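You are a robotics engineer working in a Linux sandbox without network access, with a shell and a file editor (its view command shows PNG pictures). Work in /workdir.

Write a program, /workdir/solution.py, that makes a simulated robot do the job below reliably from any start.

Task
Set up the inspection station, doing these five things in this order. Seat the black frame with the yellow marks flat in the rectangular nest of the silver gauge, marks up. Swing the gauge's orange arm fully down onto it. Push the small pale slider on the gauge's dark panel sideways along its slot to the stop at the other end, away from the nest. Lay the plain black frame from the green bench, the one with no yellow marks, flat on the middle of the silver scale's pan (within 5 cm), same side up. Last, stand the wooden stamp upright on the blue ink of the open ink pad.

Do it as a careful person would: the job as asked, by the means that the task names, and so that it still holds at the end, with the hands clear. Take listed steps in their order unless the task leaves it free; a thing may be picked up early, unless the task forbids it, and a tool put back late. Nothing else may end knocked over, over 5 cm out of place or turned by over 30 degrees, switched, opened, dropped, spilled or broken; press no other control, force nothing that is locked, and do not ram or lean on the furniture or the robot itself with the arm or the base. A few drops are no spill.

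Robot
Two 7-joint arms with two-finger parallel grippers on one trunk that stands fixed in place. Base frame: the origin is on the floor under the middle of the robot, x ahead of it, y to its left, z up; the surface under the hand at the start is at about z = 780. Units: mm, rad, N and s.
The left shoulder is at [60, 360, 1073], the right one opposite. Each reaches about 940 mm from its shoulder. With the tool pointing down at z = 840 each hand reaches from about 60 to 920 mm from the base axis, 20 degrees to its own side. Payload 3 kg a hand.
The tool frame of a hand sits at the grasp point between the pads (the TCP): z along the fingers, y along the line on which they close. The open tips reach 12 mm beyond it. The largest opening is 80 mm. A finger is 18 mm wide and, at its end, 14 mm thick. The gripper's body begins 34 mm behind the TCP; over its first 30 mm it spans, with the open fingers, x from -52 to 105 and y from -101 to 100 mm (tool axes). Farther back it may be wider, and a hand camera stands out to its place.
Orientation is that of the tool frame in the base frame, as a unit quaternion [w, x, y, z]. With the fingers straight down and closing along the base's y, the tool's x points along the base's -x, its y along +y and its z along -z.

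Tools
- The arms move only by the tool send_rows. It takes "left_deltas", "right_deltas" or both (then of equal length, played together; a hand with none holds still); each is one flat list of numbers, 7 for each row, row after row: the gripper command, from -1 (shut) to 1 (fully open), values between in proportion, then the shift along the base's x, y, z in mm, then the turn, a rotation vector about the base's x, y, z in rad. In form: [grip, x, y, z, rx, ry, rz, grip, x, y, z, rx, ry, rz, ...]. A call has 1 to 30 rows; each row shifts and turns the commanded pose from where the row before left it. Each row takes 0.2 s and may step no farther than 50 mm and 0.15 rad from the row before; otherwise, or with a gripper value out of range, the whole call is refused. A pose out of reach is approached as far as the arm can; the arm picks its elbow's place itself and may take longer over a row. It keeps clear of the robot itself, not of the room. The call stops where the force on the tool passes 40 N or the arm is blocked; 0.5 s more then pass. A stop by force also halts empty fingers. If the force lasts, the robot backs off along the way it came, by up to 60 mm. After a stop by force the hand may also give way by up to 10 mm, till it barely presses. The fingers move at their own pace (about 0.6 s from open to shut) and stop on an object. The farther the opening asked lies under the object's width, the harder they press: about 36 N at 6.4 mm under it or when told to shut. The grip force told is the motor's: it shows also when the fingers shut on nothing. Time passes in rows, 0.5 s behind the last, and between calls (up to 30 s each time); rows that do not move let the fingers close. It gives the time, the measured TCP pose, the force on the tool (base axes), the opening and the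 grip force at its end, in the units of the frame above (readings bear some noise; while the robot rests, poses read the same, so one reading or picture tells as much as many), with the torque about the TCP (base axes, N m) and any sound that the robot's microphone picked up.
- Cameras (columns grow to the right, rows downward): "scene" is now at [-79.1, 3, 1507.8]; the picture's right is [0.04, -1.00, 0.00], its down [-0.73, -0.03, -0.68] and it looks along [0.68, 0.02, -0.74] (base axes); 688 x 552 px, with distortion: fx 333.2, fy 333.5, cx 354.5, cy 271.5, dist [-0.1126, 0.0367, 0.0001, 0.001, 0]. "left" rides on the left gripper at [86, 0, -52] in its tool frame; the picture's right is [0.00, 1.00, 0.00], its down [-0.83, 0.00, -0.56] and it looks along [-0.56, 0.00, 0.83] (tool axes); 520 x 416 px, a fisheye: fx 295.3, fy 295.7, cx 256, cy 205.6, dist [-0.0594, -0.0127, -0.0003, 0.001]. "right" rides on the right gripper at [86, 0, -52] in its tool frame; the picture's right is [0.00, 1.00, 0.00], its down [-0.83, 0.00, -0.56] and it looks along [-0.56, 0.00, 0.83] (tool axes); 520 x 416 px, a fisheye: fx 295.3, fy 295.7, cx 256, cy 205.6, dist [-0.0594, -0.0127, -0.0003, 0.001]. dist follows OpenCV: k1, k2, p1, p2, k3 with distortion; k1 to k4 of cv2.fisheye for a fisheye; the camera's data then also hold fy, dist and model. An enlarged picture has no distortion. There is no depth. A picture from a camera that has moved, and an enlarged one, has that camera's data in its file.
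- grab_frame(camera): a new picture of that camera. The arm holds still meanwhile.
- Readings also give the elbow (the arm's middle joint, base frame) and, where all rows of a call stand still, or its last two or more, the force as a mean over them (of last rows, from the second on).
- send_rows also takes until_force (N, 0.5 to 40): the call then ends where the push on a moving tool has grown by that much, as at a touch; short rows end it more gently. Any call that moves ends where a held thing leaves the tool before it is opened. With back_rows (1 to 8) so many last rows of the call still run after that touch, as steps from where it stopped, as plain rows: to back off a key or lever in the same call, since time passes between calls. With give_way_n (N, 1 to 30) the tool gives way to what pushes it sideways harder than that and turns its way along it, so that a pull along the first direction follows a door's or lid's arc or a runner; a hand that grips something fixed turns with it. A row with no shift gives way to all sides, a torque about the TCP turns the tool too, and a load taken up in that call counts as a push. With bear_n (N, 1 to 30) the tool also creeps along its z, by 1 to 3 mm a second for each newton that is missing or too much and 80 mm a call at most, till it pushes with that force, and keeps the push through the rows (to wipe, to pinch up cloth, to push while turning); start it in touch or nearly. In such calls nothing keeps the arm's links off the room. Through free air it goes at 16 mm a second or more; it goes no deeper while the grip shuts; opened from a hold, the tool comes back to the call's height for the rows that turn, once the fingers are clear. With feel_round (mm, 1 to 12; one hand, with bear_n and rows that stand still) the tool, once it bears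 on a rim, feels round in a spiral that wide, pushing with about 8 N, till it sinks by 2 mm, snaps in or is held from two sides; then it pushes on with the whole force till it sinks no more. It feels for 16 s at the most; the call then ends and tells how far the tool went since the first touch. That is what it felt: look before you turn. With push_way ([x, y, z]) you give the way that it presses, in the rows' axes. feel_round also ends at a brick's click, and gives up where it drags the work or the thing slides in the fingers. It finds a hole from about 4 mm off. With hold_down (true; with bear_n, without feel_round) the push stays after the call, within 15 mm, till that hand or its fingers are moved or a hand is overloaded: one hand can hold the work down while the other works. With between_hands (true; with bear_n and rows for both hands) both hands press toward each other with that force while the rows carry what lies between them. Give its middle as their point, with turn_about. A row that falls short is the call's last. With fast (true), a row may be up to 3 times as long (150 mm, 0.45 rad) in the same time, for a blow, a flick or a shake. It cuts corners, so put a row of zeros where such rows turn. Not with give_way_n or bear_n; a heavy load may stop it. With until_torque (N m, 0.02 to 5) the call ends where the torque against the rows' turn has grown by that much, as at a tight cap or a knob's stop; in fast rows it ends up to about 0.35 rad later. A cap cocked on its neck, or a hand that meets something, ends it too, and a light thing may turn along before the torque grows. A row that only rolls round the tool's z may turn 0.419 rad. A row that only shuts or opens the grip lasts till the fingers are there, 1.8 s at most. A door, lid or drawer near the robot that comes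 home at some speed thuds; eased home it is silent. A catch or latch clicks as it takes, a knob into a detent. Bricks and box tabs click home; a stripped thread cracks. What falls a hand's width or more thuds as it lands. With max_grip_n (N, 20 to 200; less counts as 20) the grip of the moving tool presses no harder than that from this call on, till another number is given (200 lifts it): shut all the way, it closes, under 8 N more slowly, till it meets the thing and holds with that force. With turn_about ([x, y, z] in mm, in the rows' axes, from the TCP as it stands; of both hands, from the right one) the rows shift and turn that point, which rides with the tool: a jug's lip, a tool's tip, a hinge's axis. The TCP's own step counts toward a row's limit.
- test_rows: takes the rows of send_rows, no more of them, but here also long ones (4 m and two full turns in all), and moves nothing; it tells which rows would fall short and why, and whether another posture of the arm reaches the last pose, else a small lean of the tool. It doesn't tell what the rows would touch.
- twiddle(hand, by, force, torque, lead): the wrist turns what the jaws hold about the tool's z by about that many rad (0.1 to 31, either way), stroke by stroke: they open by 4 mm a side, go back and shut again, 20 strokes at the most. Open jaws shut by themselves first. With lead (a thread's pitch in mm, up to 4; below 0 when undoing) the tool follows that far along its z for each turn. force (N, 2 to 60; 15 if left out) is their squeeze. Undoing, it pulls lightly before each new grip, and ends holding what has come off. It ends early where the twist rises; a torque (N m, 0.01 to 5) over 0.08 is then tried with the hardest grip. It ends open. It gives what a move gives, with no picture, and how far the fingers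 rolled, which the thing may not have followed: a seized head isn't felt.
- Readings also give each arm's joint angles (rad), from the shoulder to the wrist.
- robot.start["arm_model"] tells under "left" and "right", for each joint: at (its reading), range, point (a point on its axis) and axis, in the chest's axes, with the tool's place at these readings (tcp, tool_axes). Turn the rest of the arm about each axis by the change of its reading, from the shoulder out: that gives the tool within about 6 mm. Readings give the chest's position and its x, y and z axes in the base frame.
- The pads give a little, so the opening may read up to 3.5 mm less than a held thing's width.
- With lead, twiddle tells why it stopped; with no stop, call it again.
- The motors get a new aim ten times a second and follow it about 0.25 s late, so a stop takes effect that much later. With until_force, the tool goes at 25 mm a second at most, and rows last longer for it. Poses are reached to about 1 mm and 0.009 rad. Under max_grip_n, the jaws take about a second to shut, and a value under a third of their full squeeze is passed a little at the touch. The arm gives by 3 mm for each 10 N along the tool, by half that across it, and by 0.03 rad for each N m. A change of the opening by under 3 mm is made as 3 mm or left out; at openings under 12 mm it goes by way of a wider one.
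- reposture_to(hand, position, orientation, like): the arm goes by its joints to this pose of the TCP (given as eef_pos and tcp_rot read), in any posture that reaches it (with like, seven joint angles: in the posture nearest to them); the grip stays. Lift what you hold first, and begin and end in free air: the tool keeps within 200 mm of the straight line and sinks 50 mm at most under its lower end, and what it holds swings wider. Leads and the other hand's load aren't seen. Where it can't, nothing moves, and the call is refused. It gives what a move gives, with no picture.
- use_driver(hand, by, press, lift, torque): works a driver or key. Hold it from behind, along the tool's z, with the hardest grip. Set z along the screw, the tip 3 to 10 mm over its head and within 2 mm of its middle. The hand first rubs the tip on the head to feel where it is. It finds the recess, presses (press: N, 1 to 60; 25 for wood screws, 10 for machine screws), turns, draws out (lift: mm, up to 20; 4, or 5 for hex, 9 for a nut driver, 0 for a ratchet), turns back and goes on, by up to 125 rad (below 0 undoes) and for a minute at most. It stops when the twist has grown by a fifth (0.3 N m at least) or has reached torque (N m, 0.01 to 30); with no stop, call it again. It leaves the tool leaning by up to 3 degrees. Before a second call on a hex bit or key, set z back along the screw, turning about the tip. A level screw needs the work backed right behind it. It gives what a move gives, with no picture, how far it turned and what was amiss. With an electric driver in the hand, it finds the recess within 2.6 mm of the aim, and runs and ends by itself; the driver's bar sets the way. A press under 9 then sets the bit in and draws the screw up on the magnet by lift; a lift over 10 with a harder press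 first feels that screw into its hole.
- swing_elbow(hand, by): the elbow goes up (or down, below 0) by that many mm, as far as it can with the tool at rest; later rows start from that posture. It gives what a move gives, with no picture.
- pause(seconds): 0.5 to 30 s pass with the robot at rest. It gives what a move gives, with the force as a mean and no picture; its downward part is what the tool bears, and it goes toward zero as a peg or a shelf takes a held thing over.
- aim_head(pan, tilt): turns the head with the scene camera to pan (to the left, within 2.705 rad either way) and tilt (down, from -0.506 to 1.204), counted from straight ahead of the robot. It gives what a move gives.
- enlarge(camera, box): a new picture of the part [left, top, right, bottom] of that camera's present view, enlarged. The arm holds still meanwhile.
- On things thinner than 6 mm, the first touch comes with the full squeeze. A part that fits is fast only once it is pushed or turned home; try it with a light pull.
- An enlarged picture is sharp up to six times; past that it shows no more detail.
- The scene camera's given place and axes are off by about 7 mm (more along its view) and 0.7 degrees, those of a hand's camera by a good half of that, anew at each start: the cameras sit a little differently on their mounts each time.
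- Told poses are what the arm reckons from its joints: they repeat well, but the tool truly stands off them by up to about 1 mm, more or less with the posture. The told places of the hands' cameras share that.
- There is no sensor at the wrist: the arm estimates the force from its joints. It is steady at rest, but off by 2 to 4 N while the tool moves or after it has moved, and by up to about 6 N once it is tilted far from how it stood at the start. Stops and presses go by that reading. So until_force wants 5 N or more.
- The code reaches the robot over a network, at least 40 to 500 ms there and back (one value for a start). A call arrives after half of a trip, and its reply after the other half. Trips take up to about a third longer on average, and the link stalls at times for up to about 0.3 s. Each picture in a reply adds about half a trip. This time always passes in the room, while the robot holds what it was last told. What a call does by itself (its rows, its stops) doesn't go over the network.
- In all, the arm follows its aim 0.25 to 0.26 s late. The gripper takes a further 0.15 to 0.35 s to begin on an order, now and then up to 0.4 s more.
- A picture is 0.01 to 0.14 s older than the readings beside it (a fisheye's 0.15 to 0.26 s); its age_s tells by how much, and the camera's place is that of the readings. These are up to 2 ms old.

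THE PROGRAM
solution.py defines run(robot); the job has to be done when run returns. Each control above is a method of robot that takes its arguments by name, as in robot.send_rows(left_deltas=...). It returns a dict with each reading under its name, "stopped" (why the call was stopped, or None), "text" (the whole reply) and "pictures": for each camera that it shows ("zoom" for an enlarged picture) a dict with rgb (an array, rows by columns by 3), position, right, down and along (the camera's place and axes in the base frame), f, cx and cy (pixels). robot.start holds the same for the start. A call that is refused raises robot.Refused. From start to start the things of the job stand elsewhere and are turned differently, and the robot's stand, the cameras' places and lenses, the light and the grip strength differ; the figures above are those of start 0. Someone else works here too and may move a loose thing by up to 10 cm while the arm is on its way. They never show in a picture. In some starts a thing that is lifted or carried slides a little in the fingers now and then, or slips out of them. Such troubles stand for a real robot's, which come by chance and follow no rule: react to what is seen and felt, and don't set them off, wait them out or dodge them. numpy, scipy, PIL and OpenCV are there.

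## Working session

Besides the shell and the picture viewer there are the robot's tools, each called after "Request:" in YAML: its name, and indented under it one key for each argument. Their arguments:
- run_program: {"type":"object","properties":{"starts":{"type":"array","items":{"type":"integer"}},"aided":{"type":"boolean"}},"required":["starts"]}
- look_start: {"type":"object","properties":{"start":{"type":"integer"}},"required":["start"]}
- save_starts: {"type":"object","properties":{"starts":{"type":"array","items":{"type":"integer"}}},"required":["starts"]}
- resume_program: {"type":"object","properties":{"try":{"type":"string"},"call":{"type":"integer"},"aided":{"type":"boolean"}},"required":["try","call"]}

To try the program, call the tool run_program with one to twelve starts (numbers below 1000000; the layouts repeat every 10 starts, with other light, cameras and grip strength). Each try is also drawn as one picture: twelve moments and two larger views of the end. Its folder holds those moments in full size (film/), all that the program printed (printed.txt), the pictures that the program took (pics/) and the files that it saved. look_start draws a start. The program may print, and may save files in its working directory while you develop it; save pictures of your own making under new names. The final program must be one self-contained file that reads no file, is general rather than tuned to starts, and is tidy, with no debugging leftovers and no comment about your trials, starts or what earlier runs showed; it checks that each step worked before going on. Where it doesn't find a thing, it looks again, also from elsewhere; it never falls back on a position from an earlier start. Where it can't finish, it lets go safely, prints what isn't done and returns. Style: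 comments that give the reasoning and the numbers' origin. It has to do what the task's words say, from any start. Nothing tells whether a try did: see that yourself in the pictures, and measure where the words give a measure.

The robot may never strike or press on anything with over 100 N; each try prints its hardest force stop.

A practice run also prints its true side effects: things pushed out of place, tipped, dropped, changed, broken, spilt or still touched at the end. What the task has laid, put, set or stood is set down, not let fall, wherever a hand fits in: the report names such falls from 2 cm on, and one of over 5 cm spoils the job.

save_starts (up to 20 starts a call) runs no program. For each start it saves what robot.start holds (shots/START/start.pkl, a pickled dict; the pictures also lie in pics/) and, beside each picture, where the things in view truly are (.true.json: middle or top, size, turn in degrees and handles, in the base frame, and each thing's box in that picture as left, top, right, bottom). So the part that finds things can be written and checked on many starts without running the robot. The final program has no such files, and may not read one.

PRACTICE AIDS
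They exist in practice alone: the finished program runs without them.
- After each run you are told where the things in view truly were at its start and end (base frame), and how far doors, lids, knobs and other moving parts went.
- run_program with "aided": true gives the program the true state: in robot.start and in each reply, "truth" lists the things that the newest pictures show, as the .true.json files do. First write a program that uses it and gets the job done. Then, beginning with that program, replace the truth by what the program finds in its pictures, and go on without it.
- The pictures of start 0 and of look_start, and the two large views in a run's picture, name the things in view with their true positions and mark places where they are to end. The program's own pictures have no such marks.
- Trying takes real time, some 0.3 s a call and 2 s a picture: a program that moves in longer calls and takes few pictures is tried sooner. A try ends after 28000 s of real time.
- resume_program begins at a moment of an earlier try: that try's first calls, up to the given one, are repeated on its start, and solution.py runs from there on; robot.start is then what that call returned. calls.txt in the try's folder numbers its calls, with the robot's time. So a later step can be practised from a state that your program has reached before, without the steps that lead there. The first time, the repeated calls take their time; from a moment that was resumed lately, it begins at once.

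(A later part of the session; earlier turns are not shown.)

```bash
cd /workdir && cat src/e_job.py
```

```text
# ---------------------------------------------------------------- picking and placing

# pose: the tool in the thing's axes; width: of the thing there; opening: to go in with;
# slide: the thing's leeway in the fingers, in tool axes.
Hold = namedtuple("Hold", "pose width opening slide cost")
Plan = namedtuple("Plan", "cost arm hold base goal")  # goal: the thing in the axes of the base it is to stand on

HOVER = 40  # above a hold: the fingertips are then over the top of a frame, or of the stamp
ALONG_THE_PADS = np.array([20, .3, 20, .3, 10, .3])
ANY_WAY = np.array([20, .3, 20, 10, 10, 10])
EASY = 60  # cost of a plan: one that is short of room for the fingers, or has failed before, is above this


def frame_holds():
    """Across the back wall, the tips 17 above the foot and so above the nest's fence.

    The middle of the wall twists the pads least. Off the middle and tilted, the
    hand keeps off a neighbour, or reaches a frame that lies close to the robot.
    """
    return [Hold(Pose((7 + along, -73.75, 29 - pitch / 10), hand_axes(yaw, pitch)), 2.5, 24, ALONG_THE_PADS, abs(along) / 4)
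            for along in (0, -25, 25, -48, 48) for yaw in (0, 180) for pitch in (0, -10, -20)]


def stamp_holds(pose):
    """By the ball of the handle.

    A standing stamp is taken a little under the ball's equator, from any side. A lying one is
    taken over the equator, which keeps the tips off the bench, and at a slant to its handle: the
    hand then stands it up by swinging through the vertical. Where its ball is hemmed in, an end
    of its block serves to lay it somewhere else first.
    """
    if pose.tilt < 45:
        return [Hold(Pose(BALL - 2.5 * Z, hand_axes(yaw, pitch)), 31, 60, ANY_WAY, abs(wrap(yaw, 90)) / 10)
                for yaw in range(0, 360, 30) for pitch in (0, -15, -30, -45)]
    up = pose.R[2]
    holds = [Hold(Pose(BALL + 4.5 * up, hand_axes(np.degrees(np.arctan2(up[1], up[0])) + yaw, pitch)), 31, 44, ANY_WAY, 0)
             for yaw in (0, 180) for pitch in (50, -70, -80, 70, 90, -90, 110, -110, -125)]
    for end, side, slant, closing in product((1, -1), (1, -1), (20, 45, 70, 90, 110), (Z, -Z)):
        fingers = -turn(Z, side * slant) @ (end * X)  # slanted from the block's length, never over the handle's neck
        axes = np.column_stack([np.cross(closing, fingers), closing, fingers])
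        holds.append(Hold(Pose((21 * end, 5 * end * side, 8), axes), 16, 30, ALONG_THE_PADS, 5))
    return holds


def crowding(tool, others, fingers=None):
    """What speaks against a tool pose for lack of room, among the skin points of other things."""
    room = min(HAND.gap(tool, others), tool(HAND.skin)[:, 2].min() - BENCH) - 3
    if room <= 0:
        return np.inf
    # The fingers feel their way down, so they may try a tight place if there is no other.
    return 2 * max(17 - room, 0) + (12 * max(5 - fingers.gap(tool, others), 0) if fingers else 0)


class Mover(Watch):
    """Takes loose things from where they are to where they belong."""

    def __init__(self, robot):
        super().__init__(robot)
        self.bench = Thing("bench", None, None, None)
        self.bench.pose = Pose()
        self.load = self.hold = None  # the held thing, and how it is held
        self.grasp = self.way_back = None  # its pose in the tool; the tool where it was picked
        self.fallen = False  # it got to its present place by a fall

    def plans(self, thing, pose, base, goals, limit):
        """The ways to take a thing from a pose to one of some goals that cost less than a limit."""
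        others = self.obstacles(but=[thing])
        for hold in stamp_holds(pose) if thing is self.stamp else frame_holds():
            start, ends = pose @ hold.pose, [base.pose @ goal @ hold.pose for goal in goals]
            for arm in self.arms:
                first = hold.cost + arm.strain(start) + 2 * (arm is not self.arm)
                if first < limit:
                    first += crowding(start, others, gripper_model(hold.opening))
                for goal, end in zip(goals, ends) if first < limit else ():
                    cost = first + arm.strain(end)
                    if cost < limit:
                        cost += crowding(end, others) + abs(arm.polar(start)[3] - arm.polar(end)[3]) / 30
                    if cost < limit:
                        yield Plan(cost, arm, hold, base, goal)

    def aims(self, thing, base, goals):
        """The goals; if no hand gets there in one go, places on the bench from which one does; and for a
        lying stamp, places where it lies well for being stood up. First by easy plans, then by any."""

        @lru_cache
        def stops():
            spots = self.free_spots(np.linalg.norm(np.ptp(thing.model.skin, axis=0)) / 2 + 25)
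            return [lying(*spot, BENCH, yaw) for spot in spots for yaw in range(0, 360, 45)]

        for limit in (EASY, np.inf):
            yield base, goals, limit
            yield self.bench, [stop for stop in stops() if any(self.plans(thing, stop, base, goals, limit))], limit
            if thing.pose.tilt > 45:
                turned = (stop @ ON_LONG_SIDE @ lying(0, 0, 0, roll) for stop in stops() for roll in (0, 180))
                yield self.bench, [stop for stop in turned if any(self.plans(thing, stop, self.bench, stops(), limit))], limit

    def plan(self, thing, base, goals):
        """The easiest plan that the robot's own test finds in reach."""
        for place, aims, limit in self.aims(thing, base, goals):
            plans = sorted(self.plans(thing, thing.pose, place, aims, limit), key=lambda plan: plan.cost)
            tests = Counter()
            for plan in plans:
                arm, start, end = plan.arm, thing.pose @ plan.hold.pose, place.pose @ plan.goal @ plan.hold.pose
                tests[arm] += 1
                if tests[arm] <= 10:
                    self.rest(but=arm)
                    if arm.can_follow(arm.route(arm.tool, start) + arm.route(start, end, BENCH + 110)):
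                        return plan
        raise Trouble(f"no hand can take the {thing.name} to the {base.name}")

    def pick(self, thing, hold):
        arm = self.arm
        arm.opening = hold.opening
        arm.travel((thing.pose @ hold.pose).shifted(HOVER * Z))
        # The last look before the fingers go down: someone may have moved it meanwhile.
        view = arm.view()
        view.screens += self.placed_models(but=[thing])
        pose, share, _ = fit(thing.model, thing.pose, [view])
        if share > FITS and np.linalg.norm(pose(hold.pose.p) - thing.pose(hold.pose.p)) < 15:
            thing.pose = pose
        elif np.linalg.norm(thing.pose.p - thing.doubted_at) > 5:  # found there once more, it is this view that is poor
            thing.doubted_at = thing.pose.p
            raise Trouble(f"the {thing.name} may have moved")
        target = thing.pose @ hold.pose
        arm.move([target.shifted(HOVER * Z)], SLOW)
        if arm.feel(target) and arm.tool.p[2] > target.p[2] + 7:
            arm.failures.append(target)
            raise Trouble(f"the hand met something on its way down to the {thing.name}")
        arm.grip(0, max_grip_n=200)
        self.hold, self.grasp, self.way_back = hold, arm.tool.inv() @ thing.pose, arm.tool
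        if not self.holding():
            arm.failures.append(target)
            raise Trouble(f"the fingers did not close on the {thing.name}")
        self.load = thing

    def holding(self):
        """The pads give, so the width may read up to 3.5 mm short; empty fingers read 0."""
        return not self.arm.slipped and max(self.hold.width - 6, 1) < self.arm.width < self.hold.width + 3

    def look_in_hand(self):
        """Checks that the load is still held, and measures whether it has slid in the fingers."""
        arm, thing = self.arm, self.load
        if not self.holding():
            raise Trouble(f"the {thing.name} slipped out")
        view, held = arm.view(), arm.tool @ self.grasp
        fits = [fit(thing.model, held, [view], self.hold.slide, reaches, about=arm.tool)
                for reaches in ((8, 5, 3, 2.5), (30, 20, 12, 8, 5, 3, 2.5))]
        pose, share, _ = max(fits, key=lambda found: found[1])
        # So close up the fit is good to 2.5 mm and 3 degrees; the measurement before the pick is better than that.
        change = held.inv() @ pose
        if share > FITS - .15 and (np.linalg.norm(change.p) > 2.5 or Rotation.from_matrix(change.R).magnitude() > np.radians(3)):
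            self.grasp = arm.tool.inv() @ pose
        thing.pose = arm.tool @ self.grasp
        return view

    def carry_route(self, end):
        """The lowest way to above a tool pose on which load and hand clear everything: a slip then falls least."""
        arm, thing = self.arm, self.load
        others, skin = self.obstacles(but=[thing]), np.vstack([self.grasp(thing.model.skin), HAND.skin])
        hang = max(pose.p[2] - pose(skin)[:, 2].min() for pose in (arm.tool, end))
        body = Model([(HIDDEN, *np.column_stack([thing.model.skin.min(0), thing.model.skin.max(0)]).ravel())], spacing=500)
        # The small things about the bench, which have no models, are up to 46 high.
        for above in range(60, 130, 10):
            route = arm.route(arm.tool, end, BENCH + above + hang)[:-1]
            poses = [pose for a, b in zip(route, route[1:]) for pose in arm.between(a, b, NEAR)]
            if all(body.gap(pose @ self.grasp, others) > 12 and HAND.gap(pose, others) > 12 for pose in poses):
                break
        return route

    def put(self, base, goal):
        arm, thing = self.arm, self.load

        def target():
            return base.pose @ goal @ self.grasp.inv()

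        arm.move([arm.tool.shifted(25 * Z)], SLOW)
        self.look_in_hand()
        # The gauge is screwed down; the scale and the pad may have been moved meanwhile.
        in_doubt = base in (self.scale, self.pad)
        for _ in range(5):
            arm.move(self.carry_route(target()))
            view, expected = self.look_in_hand(), base.pose
            if in_doubt and not self.spot(base, view):
                self.look_from_higher(base)
                in_doubt = np.linalg.norm(base.pose.p - expected.p) > 5  # else the load merely hid it
            elif np.linalg.norm((target().p - arm.tool.p)[:2]) < 12:
                break
        else:
            raise Trouble(f"the {base.name} does not stay in its place")
        # A frame that lands on the nest's fence is off by little more than its play: try round about.
        for x, y in ((0, 0), (0, 3), (0, -3), (3, 0), (-3, 0)):
            arm.move([arm.tool.shifted((target().p[2] + 22 - arm.tool.p[2]) * Z)], SLOW)
            self.look_in_hand()
            arm.move([target().shifted((x, y, 20))], SLOW)
            arm.feel(target().shifted((x, y, -8)))
            if not self.holding():
                raise Trouble(f"the {thing.name} slipped out")
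            # The fence is 14 high. A stamp that hangs askew touches early, and rights itself.
            if arm.tool.p[2] < target().p[2] + (14 if thing is self.stamp else 6):
                return self.let_go()
        arm.failures.append(target())
        raise Trouble(f"the {thing.name} met something before it was down")

    def look_from_higher(self, base):
        """Searches for the goal with the load in hand, from higher up and with the camera facing down."""
        arm = self.arm
        for twist in (0, 50):
            polar = arm.polar(arm.tool)
            polar[[0, 2, 4]] = np.clip(polar[0], *TURNING_RING), CRUISE + 30, np.clip(polar[4], -25, 0)
            polar[3] -= twist * np.sign(polar[3] - arm.wrist_middle)
            arm.move(arm.route(arm.tool, arm.from_polar(polar)))
            if self.spot(base, self.look_in_hand()):
                return
        raise Trouble(f"the {base.name} is not where it was")

    def let_go(self):
        """Opens the hand and lifts it off. The load is taken to be where it was set down, or under where it fell."""
        arm, thing, self.load = self.arm, self.load, None
        held = arm.tool @ self.grasp
        thing.pose = self.settled(thing, held)
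        self.fallen = held.p[2] > thing.pose.p[2] + 20
        arm.grip(self.hold.opening)
        arm.send(arm.rows([arm.tool.shifted(HOVER * Z)], SLOW))
        arm.opening = 80  # wide open, the fingers hide least from the camera

    def recover(self):
        """After trouble: a load goes back to where it was picked, and the hand draws back open."""
        arm = self.arm
        if self.load:
            if self.holding():
                arm.send(arm.rows([*self.carry_route(self.way_back), self.way_back.shifted(20 * Z)], NEAR))
            if self.holding():
                arm.feel(arm.tool.shifted((self.way_back.p[2] - 15 - arm.tool.p[2]) * Z))
            self.let_go()
        elif arm:
            arm.grip(min(arm.width + 22, 80))
            if arm.tool.p[2] < CRUISE + 70:
                arm.send(arm.rows([arm.tool.nudged([0, 0, -50, 0, 0, 0])], SLOW))
            arm.opening = 80

    def bring(self, thing, base, goals):
        plan = self.plan(thing, base, goals)
        self.use(plan.arm)
        self.pick(thing, plan.hold)
        self.put(plan.base, plan.goal)


# ---------------------------------------------------------------- the job

ROUNDS = 14


class Job(Mover):
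    """Each step tells whether a look shows it done, and else has a go at it.

    A thing that has fallen into its place is taken up and set down again.
    """

    def __init__(self, robot):
        super().__init__(robot)
        self.round = 0
        self.aim = np.zeros(2)  # in the nest

    def look_round(self):
        self.survey(self.things)
        return True

    def seat_marked_frame(self):
        at = self.locate(self.marked, self.gauge)
        if np.abs(at.p[:2]).max() < 10 and abs(wrap(at.yaw + 90)) < 6 and not self.fallen:
            if at.tilt < .5 and abs(at.p[2] - NEST_FLOOR) < .5:
                return True
            self.aim = np.clip(self.aim + 2.5 * unit(at.R[:2, 2]), -4, 4)  # away from the side that is up on the fence
        # Back wall toward the robot: the arm's pin then lands on the yellow bar.
        self.bring(self.marked, self.gauge, [lying(*self.aim, NEST_FLOOR, -90)])
        return False

    def lower_lever(self):
        angle = self.read_lever(bearing=(-32, -32, 60)[self.round % 3])
        if angle < 3:
            return True
        arm = self.arm

        def hold_at(angle):
            """At the bar's tip, below the knob. The hand turns less than the bar, which rolls between the pads."""
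            raised = np.clip(angle / 85, 0, 1)
            point = self.hinge(angle)((-157 - 3 * raised, 0, 8 - 8 * raised))
            return Pose(point, hand_axes(self.gauge.pose.yaw, 35 + 25 * raised))

        back = [0, 0, -65, 0, 0, 0]
        arm.opening = 44
        arm.travel(hold_at(angle).nudged(back))
        if arm.feel(hold_at(angle)):
            raise Trouble("the hand met something on its way to the gauge's arm")
        arm.grip(0, max_grip_n=20)
        if not 17 < arm.width < 26:  # the bar is 22 wide
            raise Trouble("the fingers did not close on the gauge's arm")
        # It is held all the way, as it would fall the last third, and eased onto the frame.
        arm.move([hold_at(on) for on in np.linspace(angle, min(angle, 7), int(angle / 4) + 2)[1:]], SLOW, tolerance=15)
        arm.feel(hold_at(-3), force=min(10 + 5 * self.round, 30), step=1.5)
        self.lever_angle = 0.0
        arm.grip(44)
        arm.move([arm.tool.nudged(back)], SLOW)
        arm.opening = 80
        return False

    def push_slider(self):
        travel = self.read_slider(bearing=(0, 25, -25)[self.round % 3])
        if travel > SLIDER_TRAVEL - 2.5:
            return True
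        # The sides of the shut fingers push, so that the wide hand lies along the gauge's arm, not across it.
        others, ways, onward = self.obstacles(), [], -self.gauge.pose.R[:, 1]
        for yaw, lean in product((90, -90), (0, 12, 18)):
            tips = 12 * np.cos(np.radians(lean)) + 14 * np.sin(np.radians(lean))
            # Tips 6 under the slider's top and 4 over the panel; its half width and a finger's make 15.5.
            touch = self.gauge.pose @ Pose(SLIDER + (0, 15.5 - travel, tips - 6), turn(Y, -lean) @ hand_axes(yaw))
            start = touch.shifted(-7 * onward)
            end = touch.shifted((SLIDER_TRAVEL - travel + min(4 + 2 * self.round, 10)) * onward)
            for arm in self.arms:
                cost = lean / 3 + arm.strain(start) + crowding(start, others) + 2 * (arm is not self.arm)
                ways.append((cost, arm, start, end))
        cost, arm, start, end = min(ways, key=lambda way: way[0])
        if cost == np.inf:
            raise Trouble("no hand can get at the slider")
        self.use(arm)
        arm.opening = 0
        arm.travel(start.shifted(HOVER * Z))
        if arm.feel(start):
            arm.failures.append(start)
            raise Trouble("the hand met something on its way to the slider")
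        arm.feel(end, force=32)  # a slider takes up to 25 N
        clear = arm.tool.shifted(-6 * onward)
        arm.move([clear, clear.shifted(HOVER * Z)], SLOW, tolerance=15)
        arm.opening = 80
        return False

    def lay_plain_frame(self):
        at = self.locate(self.plain, self.scale)
        if np.linalg.norm((at.p - PAN)[:2]) < 30 and at.tilt < 3 and abs(at.p[2] - PAN[2]) < 8 and not self.fallen:
            return True
        self.bring(self.plain, self.scale, [lying(*PAN, yaw) for yaw in range(0, 360, 90)])
        return False

    def stand_stamp(self):
        if self.round:  # it may have tipped over since
            self.stamp.rests = STAMP_RESTS
        at = self.locate(self.stamp, self.pad)
        corners = at([(x, y, 0) for x in (-31, 31) for y in (-16, 16)])
        if np.all(np.abs(corners[:, :2]) < (48, 29)) and at.tilt < 8 and not self.fallen:
            return True
        self.bring(self.stamp, self.pad, [lying(0, 0, INK_TOP, yaw) for yaw in (0, 180)])
        return False

    def carry_out(self, step):
        losses = 0
        for self.round in range(ROUNDS):
            try:
                if step():
                    return True
            except (Trouble, self.robot.Refused) as trouble:
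                print(f"Trouble: {trouble}.")
                self.recover()
                losses += isinstance(trouble, Lost)
                if losses == 2:
                    break
        return False


def run(robot):
    job = Job(robot)
    steps = [("look over the bench", job.look_round),
             ("seat the marked frame in the nest", job.seat_marked_frame),
             ("swing the gauge's arm down", job.lower_lever),
             ("push the slider to its stop", job.push_slider),
             ("lay the plain frame on the scale", job.lay_plain_frame),
             ("stand the stamp on the ink", job.stand_stamp)]
    try:
        while steps and job.carry_out(steps[0][1]):
            steps.pop(0)
        job.rest()
    except (Trouble, robot.Refused) as trouble:
        print(f"Stopped: {trouble}.")
    print("Not done: " + "; ".join(name for name, _ in steps) + "." if steps else "The inspection station is set up.")
```

```bash
cd /workdir && cat w/build.py w/dbg.py w/dropf.py w/drop.py w/sumlog.py w/lib.py w/t13.py w/ed.py; ls w runs
```

```text
import glob,sys
src=''.join(open(f).read() for f in sorted(glob.glob('/workdir/src/[0a-y]_*.py')))
for tail in sys.argv[1:]: src+='\n\n'+open(f'/workdir/w/{tail}.py').read()
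open('/workdir/solution.py','w').write(src); compile(src,'solution.py','exec'); print(len(src.splitlines()),'lines')
# ---- development tail: logs to log.txt, saves views
import time as _t, pickle as _pk, traceback as _tb
_L=open('log.txt','w');_T={};_S={'t':0,'n':0}
def _log(*a): print(f"[{_S['t']:.0f}s #{_S['n']}]",*a,file=_L,flush=True)
def _f(v): return '('+' '.join(f'{x:.1f}' for x in np.ravel(v))+')'
def _pp(p): return 'None' if p is None else _f([*p.p,p.yaw,p.tilt])
def _truth(things):
    for k in list(_T): _T[k]=(_T[k][0],'old')
    for t in things:
        n=t['name']
        if n=='gauge nest':_T['gauge']=([*t['top'][:2],780,t['yaw']+90,0],'')
        if n=='kitchen scale pan':_T['scale']=([t['top'][0]-18,t['top'][1],780,t['yaw']+90,0],'')
        if n=='ink pad' and 'top' in t:_T['ink pad']=([*t['top'][:2],780,t['yaw'],0],'')
        if n in('gauge arm','gauge switch'):_T[n]=(t['now'],'')
        for a,b in(('yellow-marked master frame','marked frame'),('plastic frame','plain frame'),('rubber stamp','stamp')):
            if n==a:_T[b]=([*t['centre'],t['yaw'],t.get('tilt',0)],'')
def _e(th,p):
    if th.name not in _T or p is None:return ''
    t,o=_T[th.name];c=p((0,0,{'marked frame':18,'plain frame':18,'stamp':39}.get(th.name,0)))
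    return 'ERR'+o+_f([*(c-t[:3]),wrap(p.yaw-t[3],180 if th.name in('stamp','ink pad') else 360)*(t[4]<45),p.tilt-t[4]])
class _R:
    def __init__(s,r): s._r=r
    def __getattr__(s,k):
        f=getattr(s._r,k)
        if k in('start','Refused'):return f
        def g(**kw):
            _S['n']+=1
            r=f(**kw);_S['t']=r.get('time_s',_S['t'])
            if k=='grab_frame' and 'truth' in r:_truth(r['truth'])
            if k=='test_rows' and 'every row is in reach' not in r['text']:_log('TEST',r['text'][:260])
            if k=='send_rows':
                h='left' if 'left_deltas' in kw else 'right';o={a:b for a,b in kw.items() if 'deltas' not in a}
                snd={a:b for a,b in r.items() if 'sound' in a or 'hear' in a}
                if o or r['stopped'] or snd or np.linalg.norm(r[h+'_wrist_force'])>12:_log('  rows',h,o,r['stopped'],r[h+'_eef_pos'],'F',r[h+'_wrist_force'],'w',r[h+'_width'],snd)
            return r
        return g
def _wrap(cls,name,after):
    f=getattr(cls,name)
    def g(s,*a,**k):
        try:r=f(s,*a,**k)
        except Trouble as e:
            _log(name,'TROUBLE',e);raise
        after(s,r,*a);return r
    setattr(cls,name,g)
_V=[]
def _view(s,r):
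    _V.append(1);_pk.dump((r.lens,s.mount,s.tool.p,s.tool.R,s.width,{t.name:t.pose and (t.pose.p,t.pose.R) for t in _J.things},dict(_T),_J.load and (_J.load.name,_J.grasp.p,_J.grasp.R),_J.lever_angle),open(f'v{_S["n"]:03d}.pkl','wb'))
_wrap(Arm,'view',_view)
_wrap(Watch,'survey',lambda s,r,th:_log('survey',*[f'{t.name}{_e(t,t.pose) or _pp(t.pose)}' for t in th]))
_wrap(Watch,'calibrate',lambda s,r,a:_log('calib',a.side,_f(a.mount),_e(s.gauge,s.gauge.pose)))
_wrap(Watch,'measure',lambda s,r,th,g,v:_log('  measure',th.name,f'{r[0]:.2f}',_pp(r[1]),_e(th,r[1])))
_wrap(Watch,'spot',lambda s,r,th,v:r or _log('  spot FAILED',th.name))
_wrap(Watch,'read_lever',lambda s,r,*a:_log('lever',round(r,1),_T.get('gauge arm')))
_wrap(Watch,'read_slider',lambda s,r,*a:_log('slider',round(r,1),_T.get('gauge switch')))
_wrap(Job,'plan',lambda s,r,*a:_log('plan',a[0].name,round(r.cost),r.arm.side,r.base.name.split()[-1],_f(r.hold.pose.p),'from',_f(r.arm.polar(a[0].pose@r.hold.pose)),'to',_f(r.arm.polar(r.base.pose@r.goal@r.hold.pose))))
_wrap(Job,'carry_route',lambda s,r,*a:_log('  carry z',round(r[0].p[2])))
_wrap(Job,'look_in_hand',lambda s,r:_log('  inhand',f'{_F[-2]:.2f} {_F[-1]:.2f}','d',_pp(s.hold.pose@s.grasp),'at',_pp(s.load.pose),_e(s.load,s.load.pose),'w',s.arm.width))
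_wrap(Watch,'look_across',lambda s,r,th,v:_log('across',th.name,f'{_best()[0]:.2f}','free',_e(th,_best()[1]),f'dev {np.linalg.norm(_P[-1](th.model.skin)-_best()[1](th.model.skin),axis=1).max():.1f}','now',_pp(th.pose),_e(th,th.pose)))
_fp=fit_propped;_Q=[]
def fit_propped(m,p,v):
    r=_fp(m,p,v);_Q.append(r+(len(v),_S['n']));return r
def _best(): return max((q for q in _Q if q[2:]==(2,_S['n'])),key=lambda q:q[0])
_wrap(Watch,'free_spots',lambda s,r,*a:_log('spots',*map(_f,r)))
for _n in('pick','put','lower_lever','push_slider','recover'):_wrap(Job,_n,lambda s,r,*a,_n=_n:_log(_n,'->',r))
_fit=fit;_F=[];_P=[]
def fit(*a,**k):
    r=_fit(*a,**k);_F.append(r[1]);_P.append(r[0]);return r
_init=Job.__init__
def _i(s,r):
    global _J;_J=s;_init(s,r)
Job.__init__=_i
_run=run
def run(robot):
    t=_t.time()
    try:_run(_R(robot))
    finally:_log('END real',round(_t.time()-t))
_send=Arm.send;_drops=Counter();_rng=[]
def _s(s,rows,**o):
    J=_J
    if not _rng:_rng.append(np.random.default_rng(int(abs(J.robot.start['left_eef_pos'][0]*10))+SEED))
    if J.load and not o and len(rows)>7 and _drops[J.load.name]<2:
        _drops[J.load.name]+=1
        k=int(_rng[0].integers(1,len(rows)));rows=[list(r) for r in rows[:k+3]]
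        s.opening=J.hold.width+14
        for r in rows[k:]:r[0]=s.opening/40-1
        _send(s,rows);s.slipped=True;_log('DEV drop',J.load.name,_f(s.tool.p))
        return 'the held thing left the tool'
    return _send(s,rows,**o)
Arm.send=_s
SEED=0
def _dev(robot):
    job=Job(robot);rng=np.random.default_rng(int(abs(robot.start['left_eef_pos'][0]*10))+SEED)
    job.carry_out(job.look_round);home=job.stamp.pose
    for cycle in range(3):
        try:
            job.locate(job.stamp,job.pad)
            plan=job.plan(job.stamp,job.pad,[lying(0,0,INK_TOP,0),lying(0,0,INK_TOP,180)]) if cycle==0 else job.plan(job.stamp,job.bench,[lying(*home.p,y) for y in range(0,360,45)])
            job.use(plan.arm);job.pick(job.stamp,plan.hold);arm=job.arm
            end=plan.base.pose@plan.goal@plan.hold.pose
            r=job.carry_route(end);ps=[q for a,b in zip(r,r[1:]) for q in arm.between(a,b,NEAR)]
            k=int(rng.uniform(0,1)*len(ps));arm.move([r[0]]+ps[:k+1])
            g=arm.tool@job.grasp;ax=g.R[:,0] if rng.random()<.8 else g.R[:,1]
            a=rng.choice([-1,1])*(32 if abs(ax@g.R[:,0])>.9 else 50)
            arm.send(arm.rows([Pose(arm.tool.p,turn(ax,a)@arm.tool.R)],NEAR));arm.grip(60);arm.slipped=True
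            job.recover()
        except Trouble as e:
            _log('DEV setup',e);job.recover()
        job.stamp.rests=STAMP_RESTS;n=_S['n']
        ok=job.carry_out(job.stand_stamp);_log('DEV RESULT',ok,job.round,_f(_T['stamp'][0][2::2]))
        if not ok:break
    job.rest()
_run=_dev
SEED=0
import sys,glob,re,numpy as np
runs=sorted(glob.glob('/workdir/runs/%s_*'%(sys.argv[1] if len(sys.argv)>1 else sorted(glob.glob('/workdir/runs/*'))[-1].split('/')[-1][:3])))
for d in runs:
    print('==',d.split('/')[-1],open(d+'/printed.txt').read().strip().split('\n')[-1][:100])
    try:L=open(d+'/log.txt').read().split('\n')
    except FileNotFoundError:continue
    last=None;brief=[];out=[];CAP=int(sys.argv[2]) if len(sys.argv)>2 else 8
    for l,nx in zip(L,L[1:]+['']):
        k=l.split('] ',1)[-1].strip();show=False
        e=re.search(r'ERR\(([^)]*)\)',l);e=np.abs(np.array(e[1].split(),float)) if e else np.zeros(5)
        if k.startswith('measure'):
            sh=float(re.search(r' (\d\.\d\d) ',k)[1]);show=sh<.75 or e[:3].max()>3.5 or e[3:].max()>3
            if nx.split(']')[0]==l.split(']')[0] and 'measure' in nx:show=False
            last=k[:22]
        elif k.startswith('inhand'):
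            sh=max(map(float,k.split()[1:3]));dd=np.array(re.search(r'd \(([^)]*)\)',k)[1].split(),float);show=sh<.7 or e[:3].max()>3.5 or e[3:].max()>3 or np.abs(dd).max()>4.5
        elif k.startswith('lever') or k.startswith('slider'):brief.append(re.sub(r"[(),']",'',k).strip())
        elif k.startswith('plan'):brief.append(' '.join(k.split(' from')[0].replace(' frame','').split()[1:5]).replace('right','R').replace('left','L'))
        elif k.startswith('calib'):brief.append('cal'+k.split('ERR')[-1].replace(' 0.0','')) if 'ERR' in k else 0
        elif k.startswith('END'):brief.append(l)
        elif k.startswith('rows'):show=('as much as was asked' not in k and ' None [' not in k) or ('heard' in k and 'click' not in k)
        elif k.startswith('across'):dv=float(re.search(r'dev (\S+)',k)[1]);brief.append(f'dev{dv}');show=dv>5
        elif k.startswith('DEV'):brief.append(k[4:])
        if (show or re.search('TROUBLE|FAILED|TEST',k)) and 'did not arrive (stopped' not in k:out.append(re.sub(r'; the commanded pose.*?(?=\[)|stopped in row \d+ \(\w+ hand\): ',' ',l)[:170])
    for l in out[:CAP]:print('  ',l)
    print('   ',f'(+{len(out)-CAP})' if len(out)>CAP else '',' | '.join(brief)[:520])
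import sys,glob,json,pickle,os
sys.path.insert(0,'/workdir/w')
for _f in sorted(glob.glob('/workdir/src/[0a-y]_*.py')): exec(compile(open(_f).read(),_f,'exec'))
from mont import mont
from dev import load
def draw(view,model,pose,g=.7,s=1):
    im=(255*(np.asarray(view.lens['rgb'])[...,::-1]/255.)**g).astype('uint8').copy()
    if s!=1: im=cv2.resize(im,None,fx=s,fy=s,interpolation=cv2.INTER_CUBIC)
    for m,p in (zip(model,pose) if isinstance(model,list) else [(model,pose)]):
        pts,n,k=m.outline(p,view);px=view.pixels(p(pts));off=find_edges(view,px,n,k,2.5)
        for q,o in zip(px,off): cv2.circle(im,tuple(int(round(v*16)) for v in (q+.5)*s-.5),16,(0,255,0) if abs(o)<1.5 else (0,0,255),-1,cv2.LINE_AA,4)
    return im
def tool_of(r,h):
    q=r[h+'_tcp_rot'];return Pose(r[h+'_eef_pos'],Rotation.from_quat([*q[1:],q[0]]).as_matrix())
def true_poses(things):
    T={}
    for t in things:
        n=t['name']
        if n=='gauge nest':T['gauge']=lying(*t['top'][:2],780,t['yaw']+90)
        if n=='kitchen scale pan':T['scale']=lying(t['top'][0]-18,t['top'][1],780,t['yaw']+90)
        if n=='ink pad' and 'top' in t:T['ink pad']=lying(*t['top'][:2],780,t['yaw'])
        for a,b,h in(('yellow-marked master frame','marked frame',18),('plastic frame','plain frame',18),('rubber stamp','stamp',39)):
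            if n==a:T[b]=lying(*t['centre'][:2],t['centre'][2]-h,t['yaw'])
    return T
def err(name,p,t):
    return np.r_[p.p-t.p,wrap(p.yaw-t.yaw,180 if name in('stamp','ink pad') else 360)]
HALF={'marked frame':18,'plain frame':18,'stamp':39}
class Shot:
    def __init__(s,run,n):
        d=glob.glob(f'/workdir/runs/*{run}')[0]
        s.lens,s.mount,p,R,s.width,poses,s.T,s.load,s.lever=pickle.load(open(f'{d}/v{n:03d}.pkl','rb'))
        s.tool=Pose(p,R);s.poses={k:v and Pose(*v) for k,v in poses.items()}
        s.view=View(s.lens,s.mount);s.view.screens=[(gripper_model(s.width),s.tool)]
    def true(s,n):
        t=s.T[n][0];return lying(t[0],t[1],t[2]-HALF.get(n,0),t[3])
TH={t.name:t for t in make_things()}
def crop(im,view,P,half,s,out=520):
    c=(view.pixels(np.array([P]))[0]+.5)*s-.5
    return cv2.resize(cv2.getRectSubPix(im,(int(2*half*s),)*2,tuple(map(float,c))),(out,out),interpolation=cv2.INTER_AREA)
def grid(ims,cols,f='a.png'):
    h=max(i.shape[0] for i in ims);w=max(i.shape[1] for i in ims)
    ims=[cv2.copyMakeBorder(i,0,h-i.shape[0],0,w-i.shape[1],cv2.BORDER_CONSTANT) for i in ims]
    ims+=[ims[0]*0]*(-len(ims)%cols)
    cv2.imwrite('/workdir/w/'+f,np.vstack([np.hstack(ims[i:i+cols]) for i in range(0,len(ims),cols)]))
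from lib import *
from multiprocessing import Pool
import time
class Fake:
    start=pickle.load(open('/workdir/shots/0/start.pkl','rb'));Refused=RuntimeError
def one(i):
    rng=np.random.default_rng(i);job=Job(Fake());T=true_poses(json.load(open(f'/workdir/shots/{i}/pics/000_scene.true.json'))['things'])
    for t in job.things:t.pose=T.get(t.name)
    if job.gauge.pose is None or job.scale.pose is None:return f'{i} missing'
    def best(th,pose,base,goals):
        p=min(job.plans(th,pose,base,goals,np.inf),key=lambda p:p.cost,default=None);return p
    def show(p,pose):return 'NONE' if p is None else f'{p.arm.side[0]}{p.cost:.0f} pitch {p.arm.polar(pose@p.hold.pose)[4]:.0f}>{p.arm.polar(p.base.pose@p.goal@p.hold.pose)[4]:.0f}'
    o=[str(i)]
    def trial(th,base,goals):
        P=th.pose;o.append(show(best(th,P,base,goals),P))
    trial(job.marked,job.gauge,[lying(0,0,12,-90)]);job.marked.pose=job.gauge.pose@lying(0,0,12,-90);job.lever_angle=0
    trial(job.plain,job.scale,[lying(*PAN,y) for y in range(0,360,90)]);job.plain.pose=job.scale.pose@lying(*PAN,90)
    G=[lying(0,0,14,y) for y in(0,180)];trial(job.stamp,job.pad,G)
    job.free_spots=lambda r:[np.array(p) for p in((430,0),(430,130),(430,-130))]
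    job.stamp.rests=STAMP_RESTS;c=Counter();t0=time.time();home=job.stamp.pose
    for k in range(14):
        s=rng.uniform(0,1);p=(1-s)*home.p+s*job.pad.pose.p+55*turn(Z,(a:=rng.uniform(0,360)))@X
        Q=lying(*p[:2],780,a+90)@STAMP_RESTS[1]
        if job.pad.model.gap(job.pad.pose,Q(job.stamp.model.skin)*(1,1,0)+(0,0,794))<4:continue
        job.stamp.pose=Q
        for n,(place,aims,limit) in enumerate(job.aims(job.stamp,job.pad,G)):
            p=min(job.plans(job.stamp,Q,place,aims,limit),key=lambda p:p.cost,default=None)
            if p:c[str(n)+('b' if p.hold.width<20 else '')]+=1;o+=[f'{p.cost:.0f}:{np.round(p.arm.polar(Q@p.hold.pose)).astype(int)}']*(n==2 and i in(3,8));break
        else:c['none']+=1
    return ' | '.join(o)+f' lying {dict(c)} {time.time()-t0:.0f}s'
with Pool(2) as P:print('\n'.join(P.map(one,range(10))))
def edit(p,*pairs):
    p='/workdir/src/'+p if '/' not in p else p
    s=open(p).read()
    for a,b in pairs:
        assert s.count(a)==1,(p,a[:60],s.count(a))
        s=s.replace(a,b)
    open(p,'w').write(s)
runs:
002_start0
003_start0
004_start0
005_start0
006_start3
006_start7
006_start8
007_start0
008_start1
008_start2
008_start3
008_start4
008_start5
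008_start6
008_start7
008_start8
008_start9
009_start0
009_start1
009_start2
010_start0
010_start3
010_start4
010_start6
010_start8
010_start9
011_start0
011_start1
011_start3
011_start6
011_start7
011_start9
012_start0
012_start1
012_start3
012_start6
012_start7
013_start10
013_start11
013_start12
013_start13
013_start14
013_start15
013_start16
013_start17
013_start18
013_start19
014_start10
014_start13
014_start16
014_start17
015_start20
015_start21
015_start22
015_start23
015_start25
015_start26
015_start27
015_start28

w:
__pycache__
a.png
b.png
ba.py
bias.py
build.py
cal003.npy
dbg.py
dev.py
drop.py
dropf.py
e1.py
e2.py
ed.py
exp_cal.py
lay.py
lib.py
m0.png
m1.png
m2.png
m2.py
m3.py
meas.py
mont.py
o1.txt
o2.txt
old
reach.py
s2.py
s3.py
shape.py
sumlog.py
t1.py
t10.py
t11.py
t12.py
t13.py
t14.py
t15.py
t16.py
t2.py
t3.py
t4.py
t5.py
t6.py
t7.py
t8.py
t8.txt
t9.py
```

```bash
cd /workdir && cat runs/015_start20/log.txt | cut -c1-200 | grep -n -A25 "DEV drop stamp" | head -70; grep -l thud runs/01[345]*/log.txt; grep -h thud runs/015*/log.txt | cut -c1-250 | head -20
```

```text
163:[553s #230] DEV drop stamp (260.0 5.3 900.9)
164-[553s #230] put TROUBLE the right hand lost its hold
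165-[556s #232] recover -> None
166-[562s #235]   measure ink pad 1.00 (251.5 67.3 780.0 7.1 0.0) ERR(-0.5 0.3 0.0 0.1 0.0)
167-[562s #235]   measure ink pad 1.00 (251.5 67.3 780.0 7.1 0.0) ERR(-0.5 0.3 0.0 0.1 0.0)
168-[564s #237]   measure stamp 0.17 (236.3 3.5 796.5 123.0 29.6) ERR(24.0 35.3 34.4 -0.0 -59.4)
169-[564s #237]   measure stamp 1.00 (242.4 -15.8 799.6 -34.6 97.9) ERR(-0.6 1.5 -1.7 0.0 8.9)
170-[572s #239]   measure stamp 1.00 (243.8 -16.3 796.0 -35.0 90.0) ERR(0.4 0.7 0.0 -0.0 1.0)
171-[572s #239]   measure stamp 1.00 (243.8 -16.3 796.0 -35.0 90.0) ERR(0.4 0.8 0.0 -0.0 1.0)
172-[572s #239] across stamp 0.94 free ERR(-1.5 -0.4 -2.6 0.0 1.2) dev 3.3 now (243.1 -16.3 796.0 -35.0 90.0) ERR(-0.3 0.8 0.0 -0.0 1.0)
173-[588s #247] spots (430.0 0.0) (425.0 -120.0) (425.0 120.0) (550.0 -5.0)
174-[588s #248] plan stamp 49 right bench (0.0 4.5 62.5) from (327.5 63.3 800.5 -8.3 10.0 0.0) to (520.7 44.2 842.5 0.8 -80.0 0.0)
175-[602s #253]   rows right {'until_force': 8} None [207.8, -66.7, 800.8] F [-0.3, -0.3, 0.1] w 43.7 {}
176-[603s #254]   rows right {'max_grip_n': 200} None [207.6, -66.7, 800.7] F [-0.3, 0.0, 0.1] w 30.0 {}
177-[603s #254] pick -> None
178-[605s #256]   inhand 0.94 0.94 d (0.2 -0.7 0.6 0.1 0.4) at (242.5 -16.1 820.7 -34.4 89.9) ERR(-0.5 0.7 0.8 0.0 0.9) w 30.0
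179-[605s #256]   carry z 902
180:[612s #257] DEV drop stamp (382.5 6.8 901.4)
181-[612s #257] put TROUBLE the right hand lost its hold
182-[615s #259] recover -> None
183-[619s #262]   measure ink pad 1.00 (251.4 67.3 780.0 7.0 0.0) ERR(-0.6 0.3 0.0 0.0 0.0)
184-[619s #262]   measure ink pad 1.00 (251.4 67.3 780.0 7.0 0.0) ERR(-0.6 0.3 0.0 0.0 0.0)
185-[622s #264]   measure stamp 0.00 (394.6 19.9 780.0 -42.7 0.0) ERR(-47.4 53.9 17.0 0.0 -108.0)
186-[622s #264]   measure stamp 0.97 (416.5 -5.8 814.4 133.1 107.6) ERR(-0.2 1.0 0.6 -0.0 -0.4)
187-[629s #266]   measure stamp 0.92 (414.7 -6.3 814.4 134.3 107.6) ERR(-1.3 1.1 0.6 0.0 -0.4)
188-[629s #266]   measure stamp 0.92 (414.8 -6.3 814.4 134.2 107.6) ERR(-1.3 1.1 0.6 0.0 -0.4)
189-[629s #266] across stamp 0.93 free ERR(-0.4 1.0 1.3 0.0 0.4) dev 1.5 now (416.0 -5.8 814.4 133.2 107.6) ERR(-0.6 1.1 0.6 -0.0 -0.4)
190-[644s #274] spots (485.0 60.0) (350.0 -75.0) (375.0 110.0) (550.0 -45.0)
191-[644s #274] plan TROUBLE no hand can take the stamp to the ink pad
192-[648s #275] recover -> None
193-[653s #277]   measure ink pad 1.00 (251.2 67.6 780.0 7.0 0.0) ERR(-0.8 0.6 0.0 -0.0 0.0)
194-[653s #277]   measure ink pad 1.00 (251.2 67.6 780.0 7.0 0.0) ERR(-0.8 0.6 0.0 -0.0 0.0)
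195-[655s #279]   measure stamp 0.90 (415.4 -5.1 814.4 133.4 107.6) ERR(-1.0 1.9 0.6 -0.0 -0.4)
196-[655s #279]   measure stamp 0.90 (415.5 -5.1 814.4 133.4 107.6) ERR(-1.0 1.9 0.6 -0.0 -0.4)
197-[663s #281]   measure stamp 0.92 (414.8 -6.2 814.4 134.0 107.6) ERR(-1.4 1.1 0.6 0.0 -0.4)
198-[663s #281]   measure stamp 0.92 (414.8 -6.2 814.4 134.1 107.6) ERR(-1.4 1.1 0.6 0.0 -0.4)
199-[663s #281] across stamp 0.88 free ERR(0.1 0.7 1.4 0.0 3.1) dev 5.3 now (415.4 -5.3 814.4 133.1 107.6) ERR(-1.1 1.6 0.6 -0.0 -0.4)
200-[679s #289] spots (485.0 60.0) (350.0 -75.0) (375.0 110.0) (550.0 -45.0)
201-[679s #289] plan TROUBLE no hand can take the stamp to the ink pad
202-[682s #290] recover -> None
203-[687s #292]   measure ink pad 1.00 (251.0 67.8 780.0 7.0 0.0) ERR(-1.0 0.8 0.0 -0.0 0.0)
204-[687s #292]   measure ink pad 1.00 (251.0 67.8 780.0 7.0 0.0) ERR(-1.0 0.8 0.0 0.0 0.0)
205-[690s #294]   measure stamp 0.94 (415.5 -5.6 814.4 133.5 107.6) ERR(-0.9 1.4 0.6 -0.0 -0.4)
runs/013_start10/log.txt
runs/013_start12/log.txt
runs/013_start14/log.txt
runs/013_start16/log.txt
runs/013_start19/log.txt
```

```bash
cd /workdir && ls runs/015_start20 | tr '\n' ' '; echo; tail -20 runs/015_start20/printed.txt
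```

```text
calls.txt film film.png log.txt pics printed.txt solution.py v006.pkl v008.pkl v010.pkl v012.pkl v015.pkl v017.pkl v019.pkl v023.pkl v028.pkl v034.pkl v036.pkl v039.pkl v044.pkl v049.pkl v051.pkl v055.pkl v062.pkl v064.pkl v068.pkl v073.pkl v079.pkl v081.pkl v083.pkl v086.pkl v091.pkl v096.pkl v098.pkl v100.pkl v107.pkl v109.pkl v112.pkl v115.pkl v126.pkl v129.pkl v131.pkl v134.pkl v136.pkl v144.pkl v146.pkl v148.pkl v152.pkl v157.pkl v163.pkl v165.pkl v168.pkl v173.pkl v178.pkl v184.pkl v186.pkl v189.pkl v194.pkl v199.pkl v201.pkl v203.pkl v210.pkl v212.pkl v215.pkl v218.pkl v220.pkl v224.pkl v229.pkl v235.pkl v237.pkl v239.pkl v245.pkl v247.pkl v251.pkl v256.pkl v262.pkl v264.pkl v266.pkl v272.pkl v274.pkl v277.pkl v279.pkl v281.pkl v287.pkl v289.pkl v292.pkl v294.pkl v296.pkl v302.pkl v304.pkl v307.pkl v309.pkl v311.pkl v317.pkl v319.pkl v322.pkl v324.pkl v326.pkl v332.pkl v334.pkl v337.pkl v339.pkl v341.pkl v347.pkl v349.pkl v352.pkl v354.pkl v356.pkl v362.pkl v364.pkl v367.pkl v369.pkl v371.pkl v377.pkl v379.pkl v382.pkl v384.pkl v386.pkl v392.pkl v394.pkl v397.pkl v399.pkl v401.pkl v407.pkl v409.pkl v412.pkl v414.pkl v416.pkl v422.pkl v424.pkl v427.pkl v429.pkl v431.pkl v437.pkl v439.pkl 
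Trouble: the marked frame may have moved.
Trouble: the hand met something on its way down to the marked frame.
Trouble: the left hand lost its hold.
Trouble: the right hand lost its hold.
Trouble: the right hand lost its hold.
Trouble: the right hand lost its hold.
Trouble: the right hand lost its hold.
Trouble: no hand can take the stamp to the ink pad.
Trouble: no hand can take the stamp to the ink pad.
Trouble: no hand can take the stamp to the ink pad.
Trouble: no hand can take the stamp to the ink pad.
Trouble: no hand can take the stamp to the ink pad.
Trouble: no hand can take the stamp to the ink pad.
Trouble: no hand can take the stamp to the ink pad.
Trouble: no hand can take the stamp to the ink pad.
Trouble: no hand can take the stamp to the ink pad.
Trouble: no hand can take the stamp to the ink pad.
Trouble: no hand can take the stamp to the ink pad.
Trouble: no hand can take the stamp to the ink pad.
Not done: stand the stamp on the ink.
```

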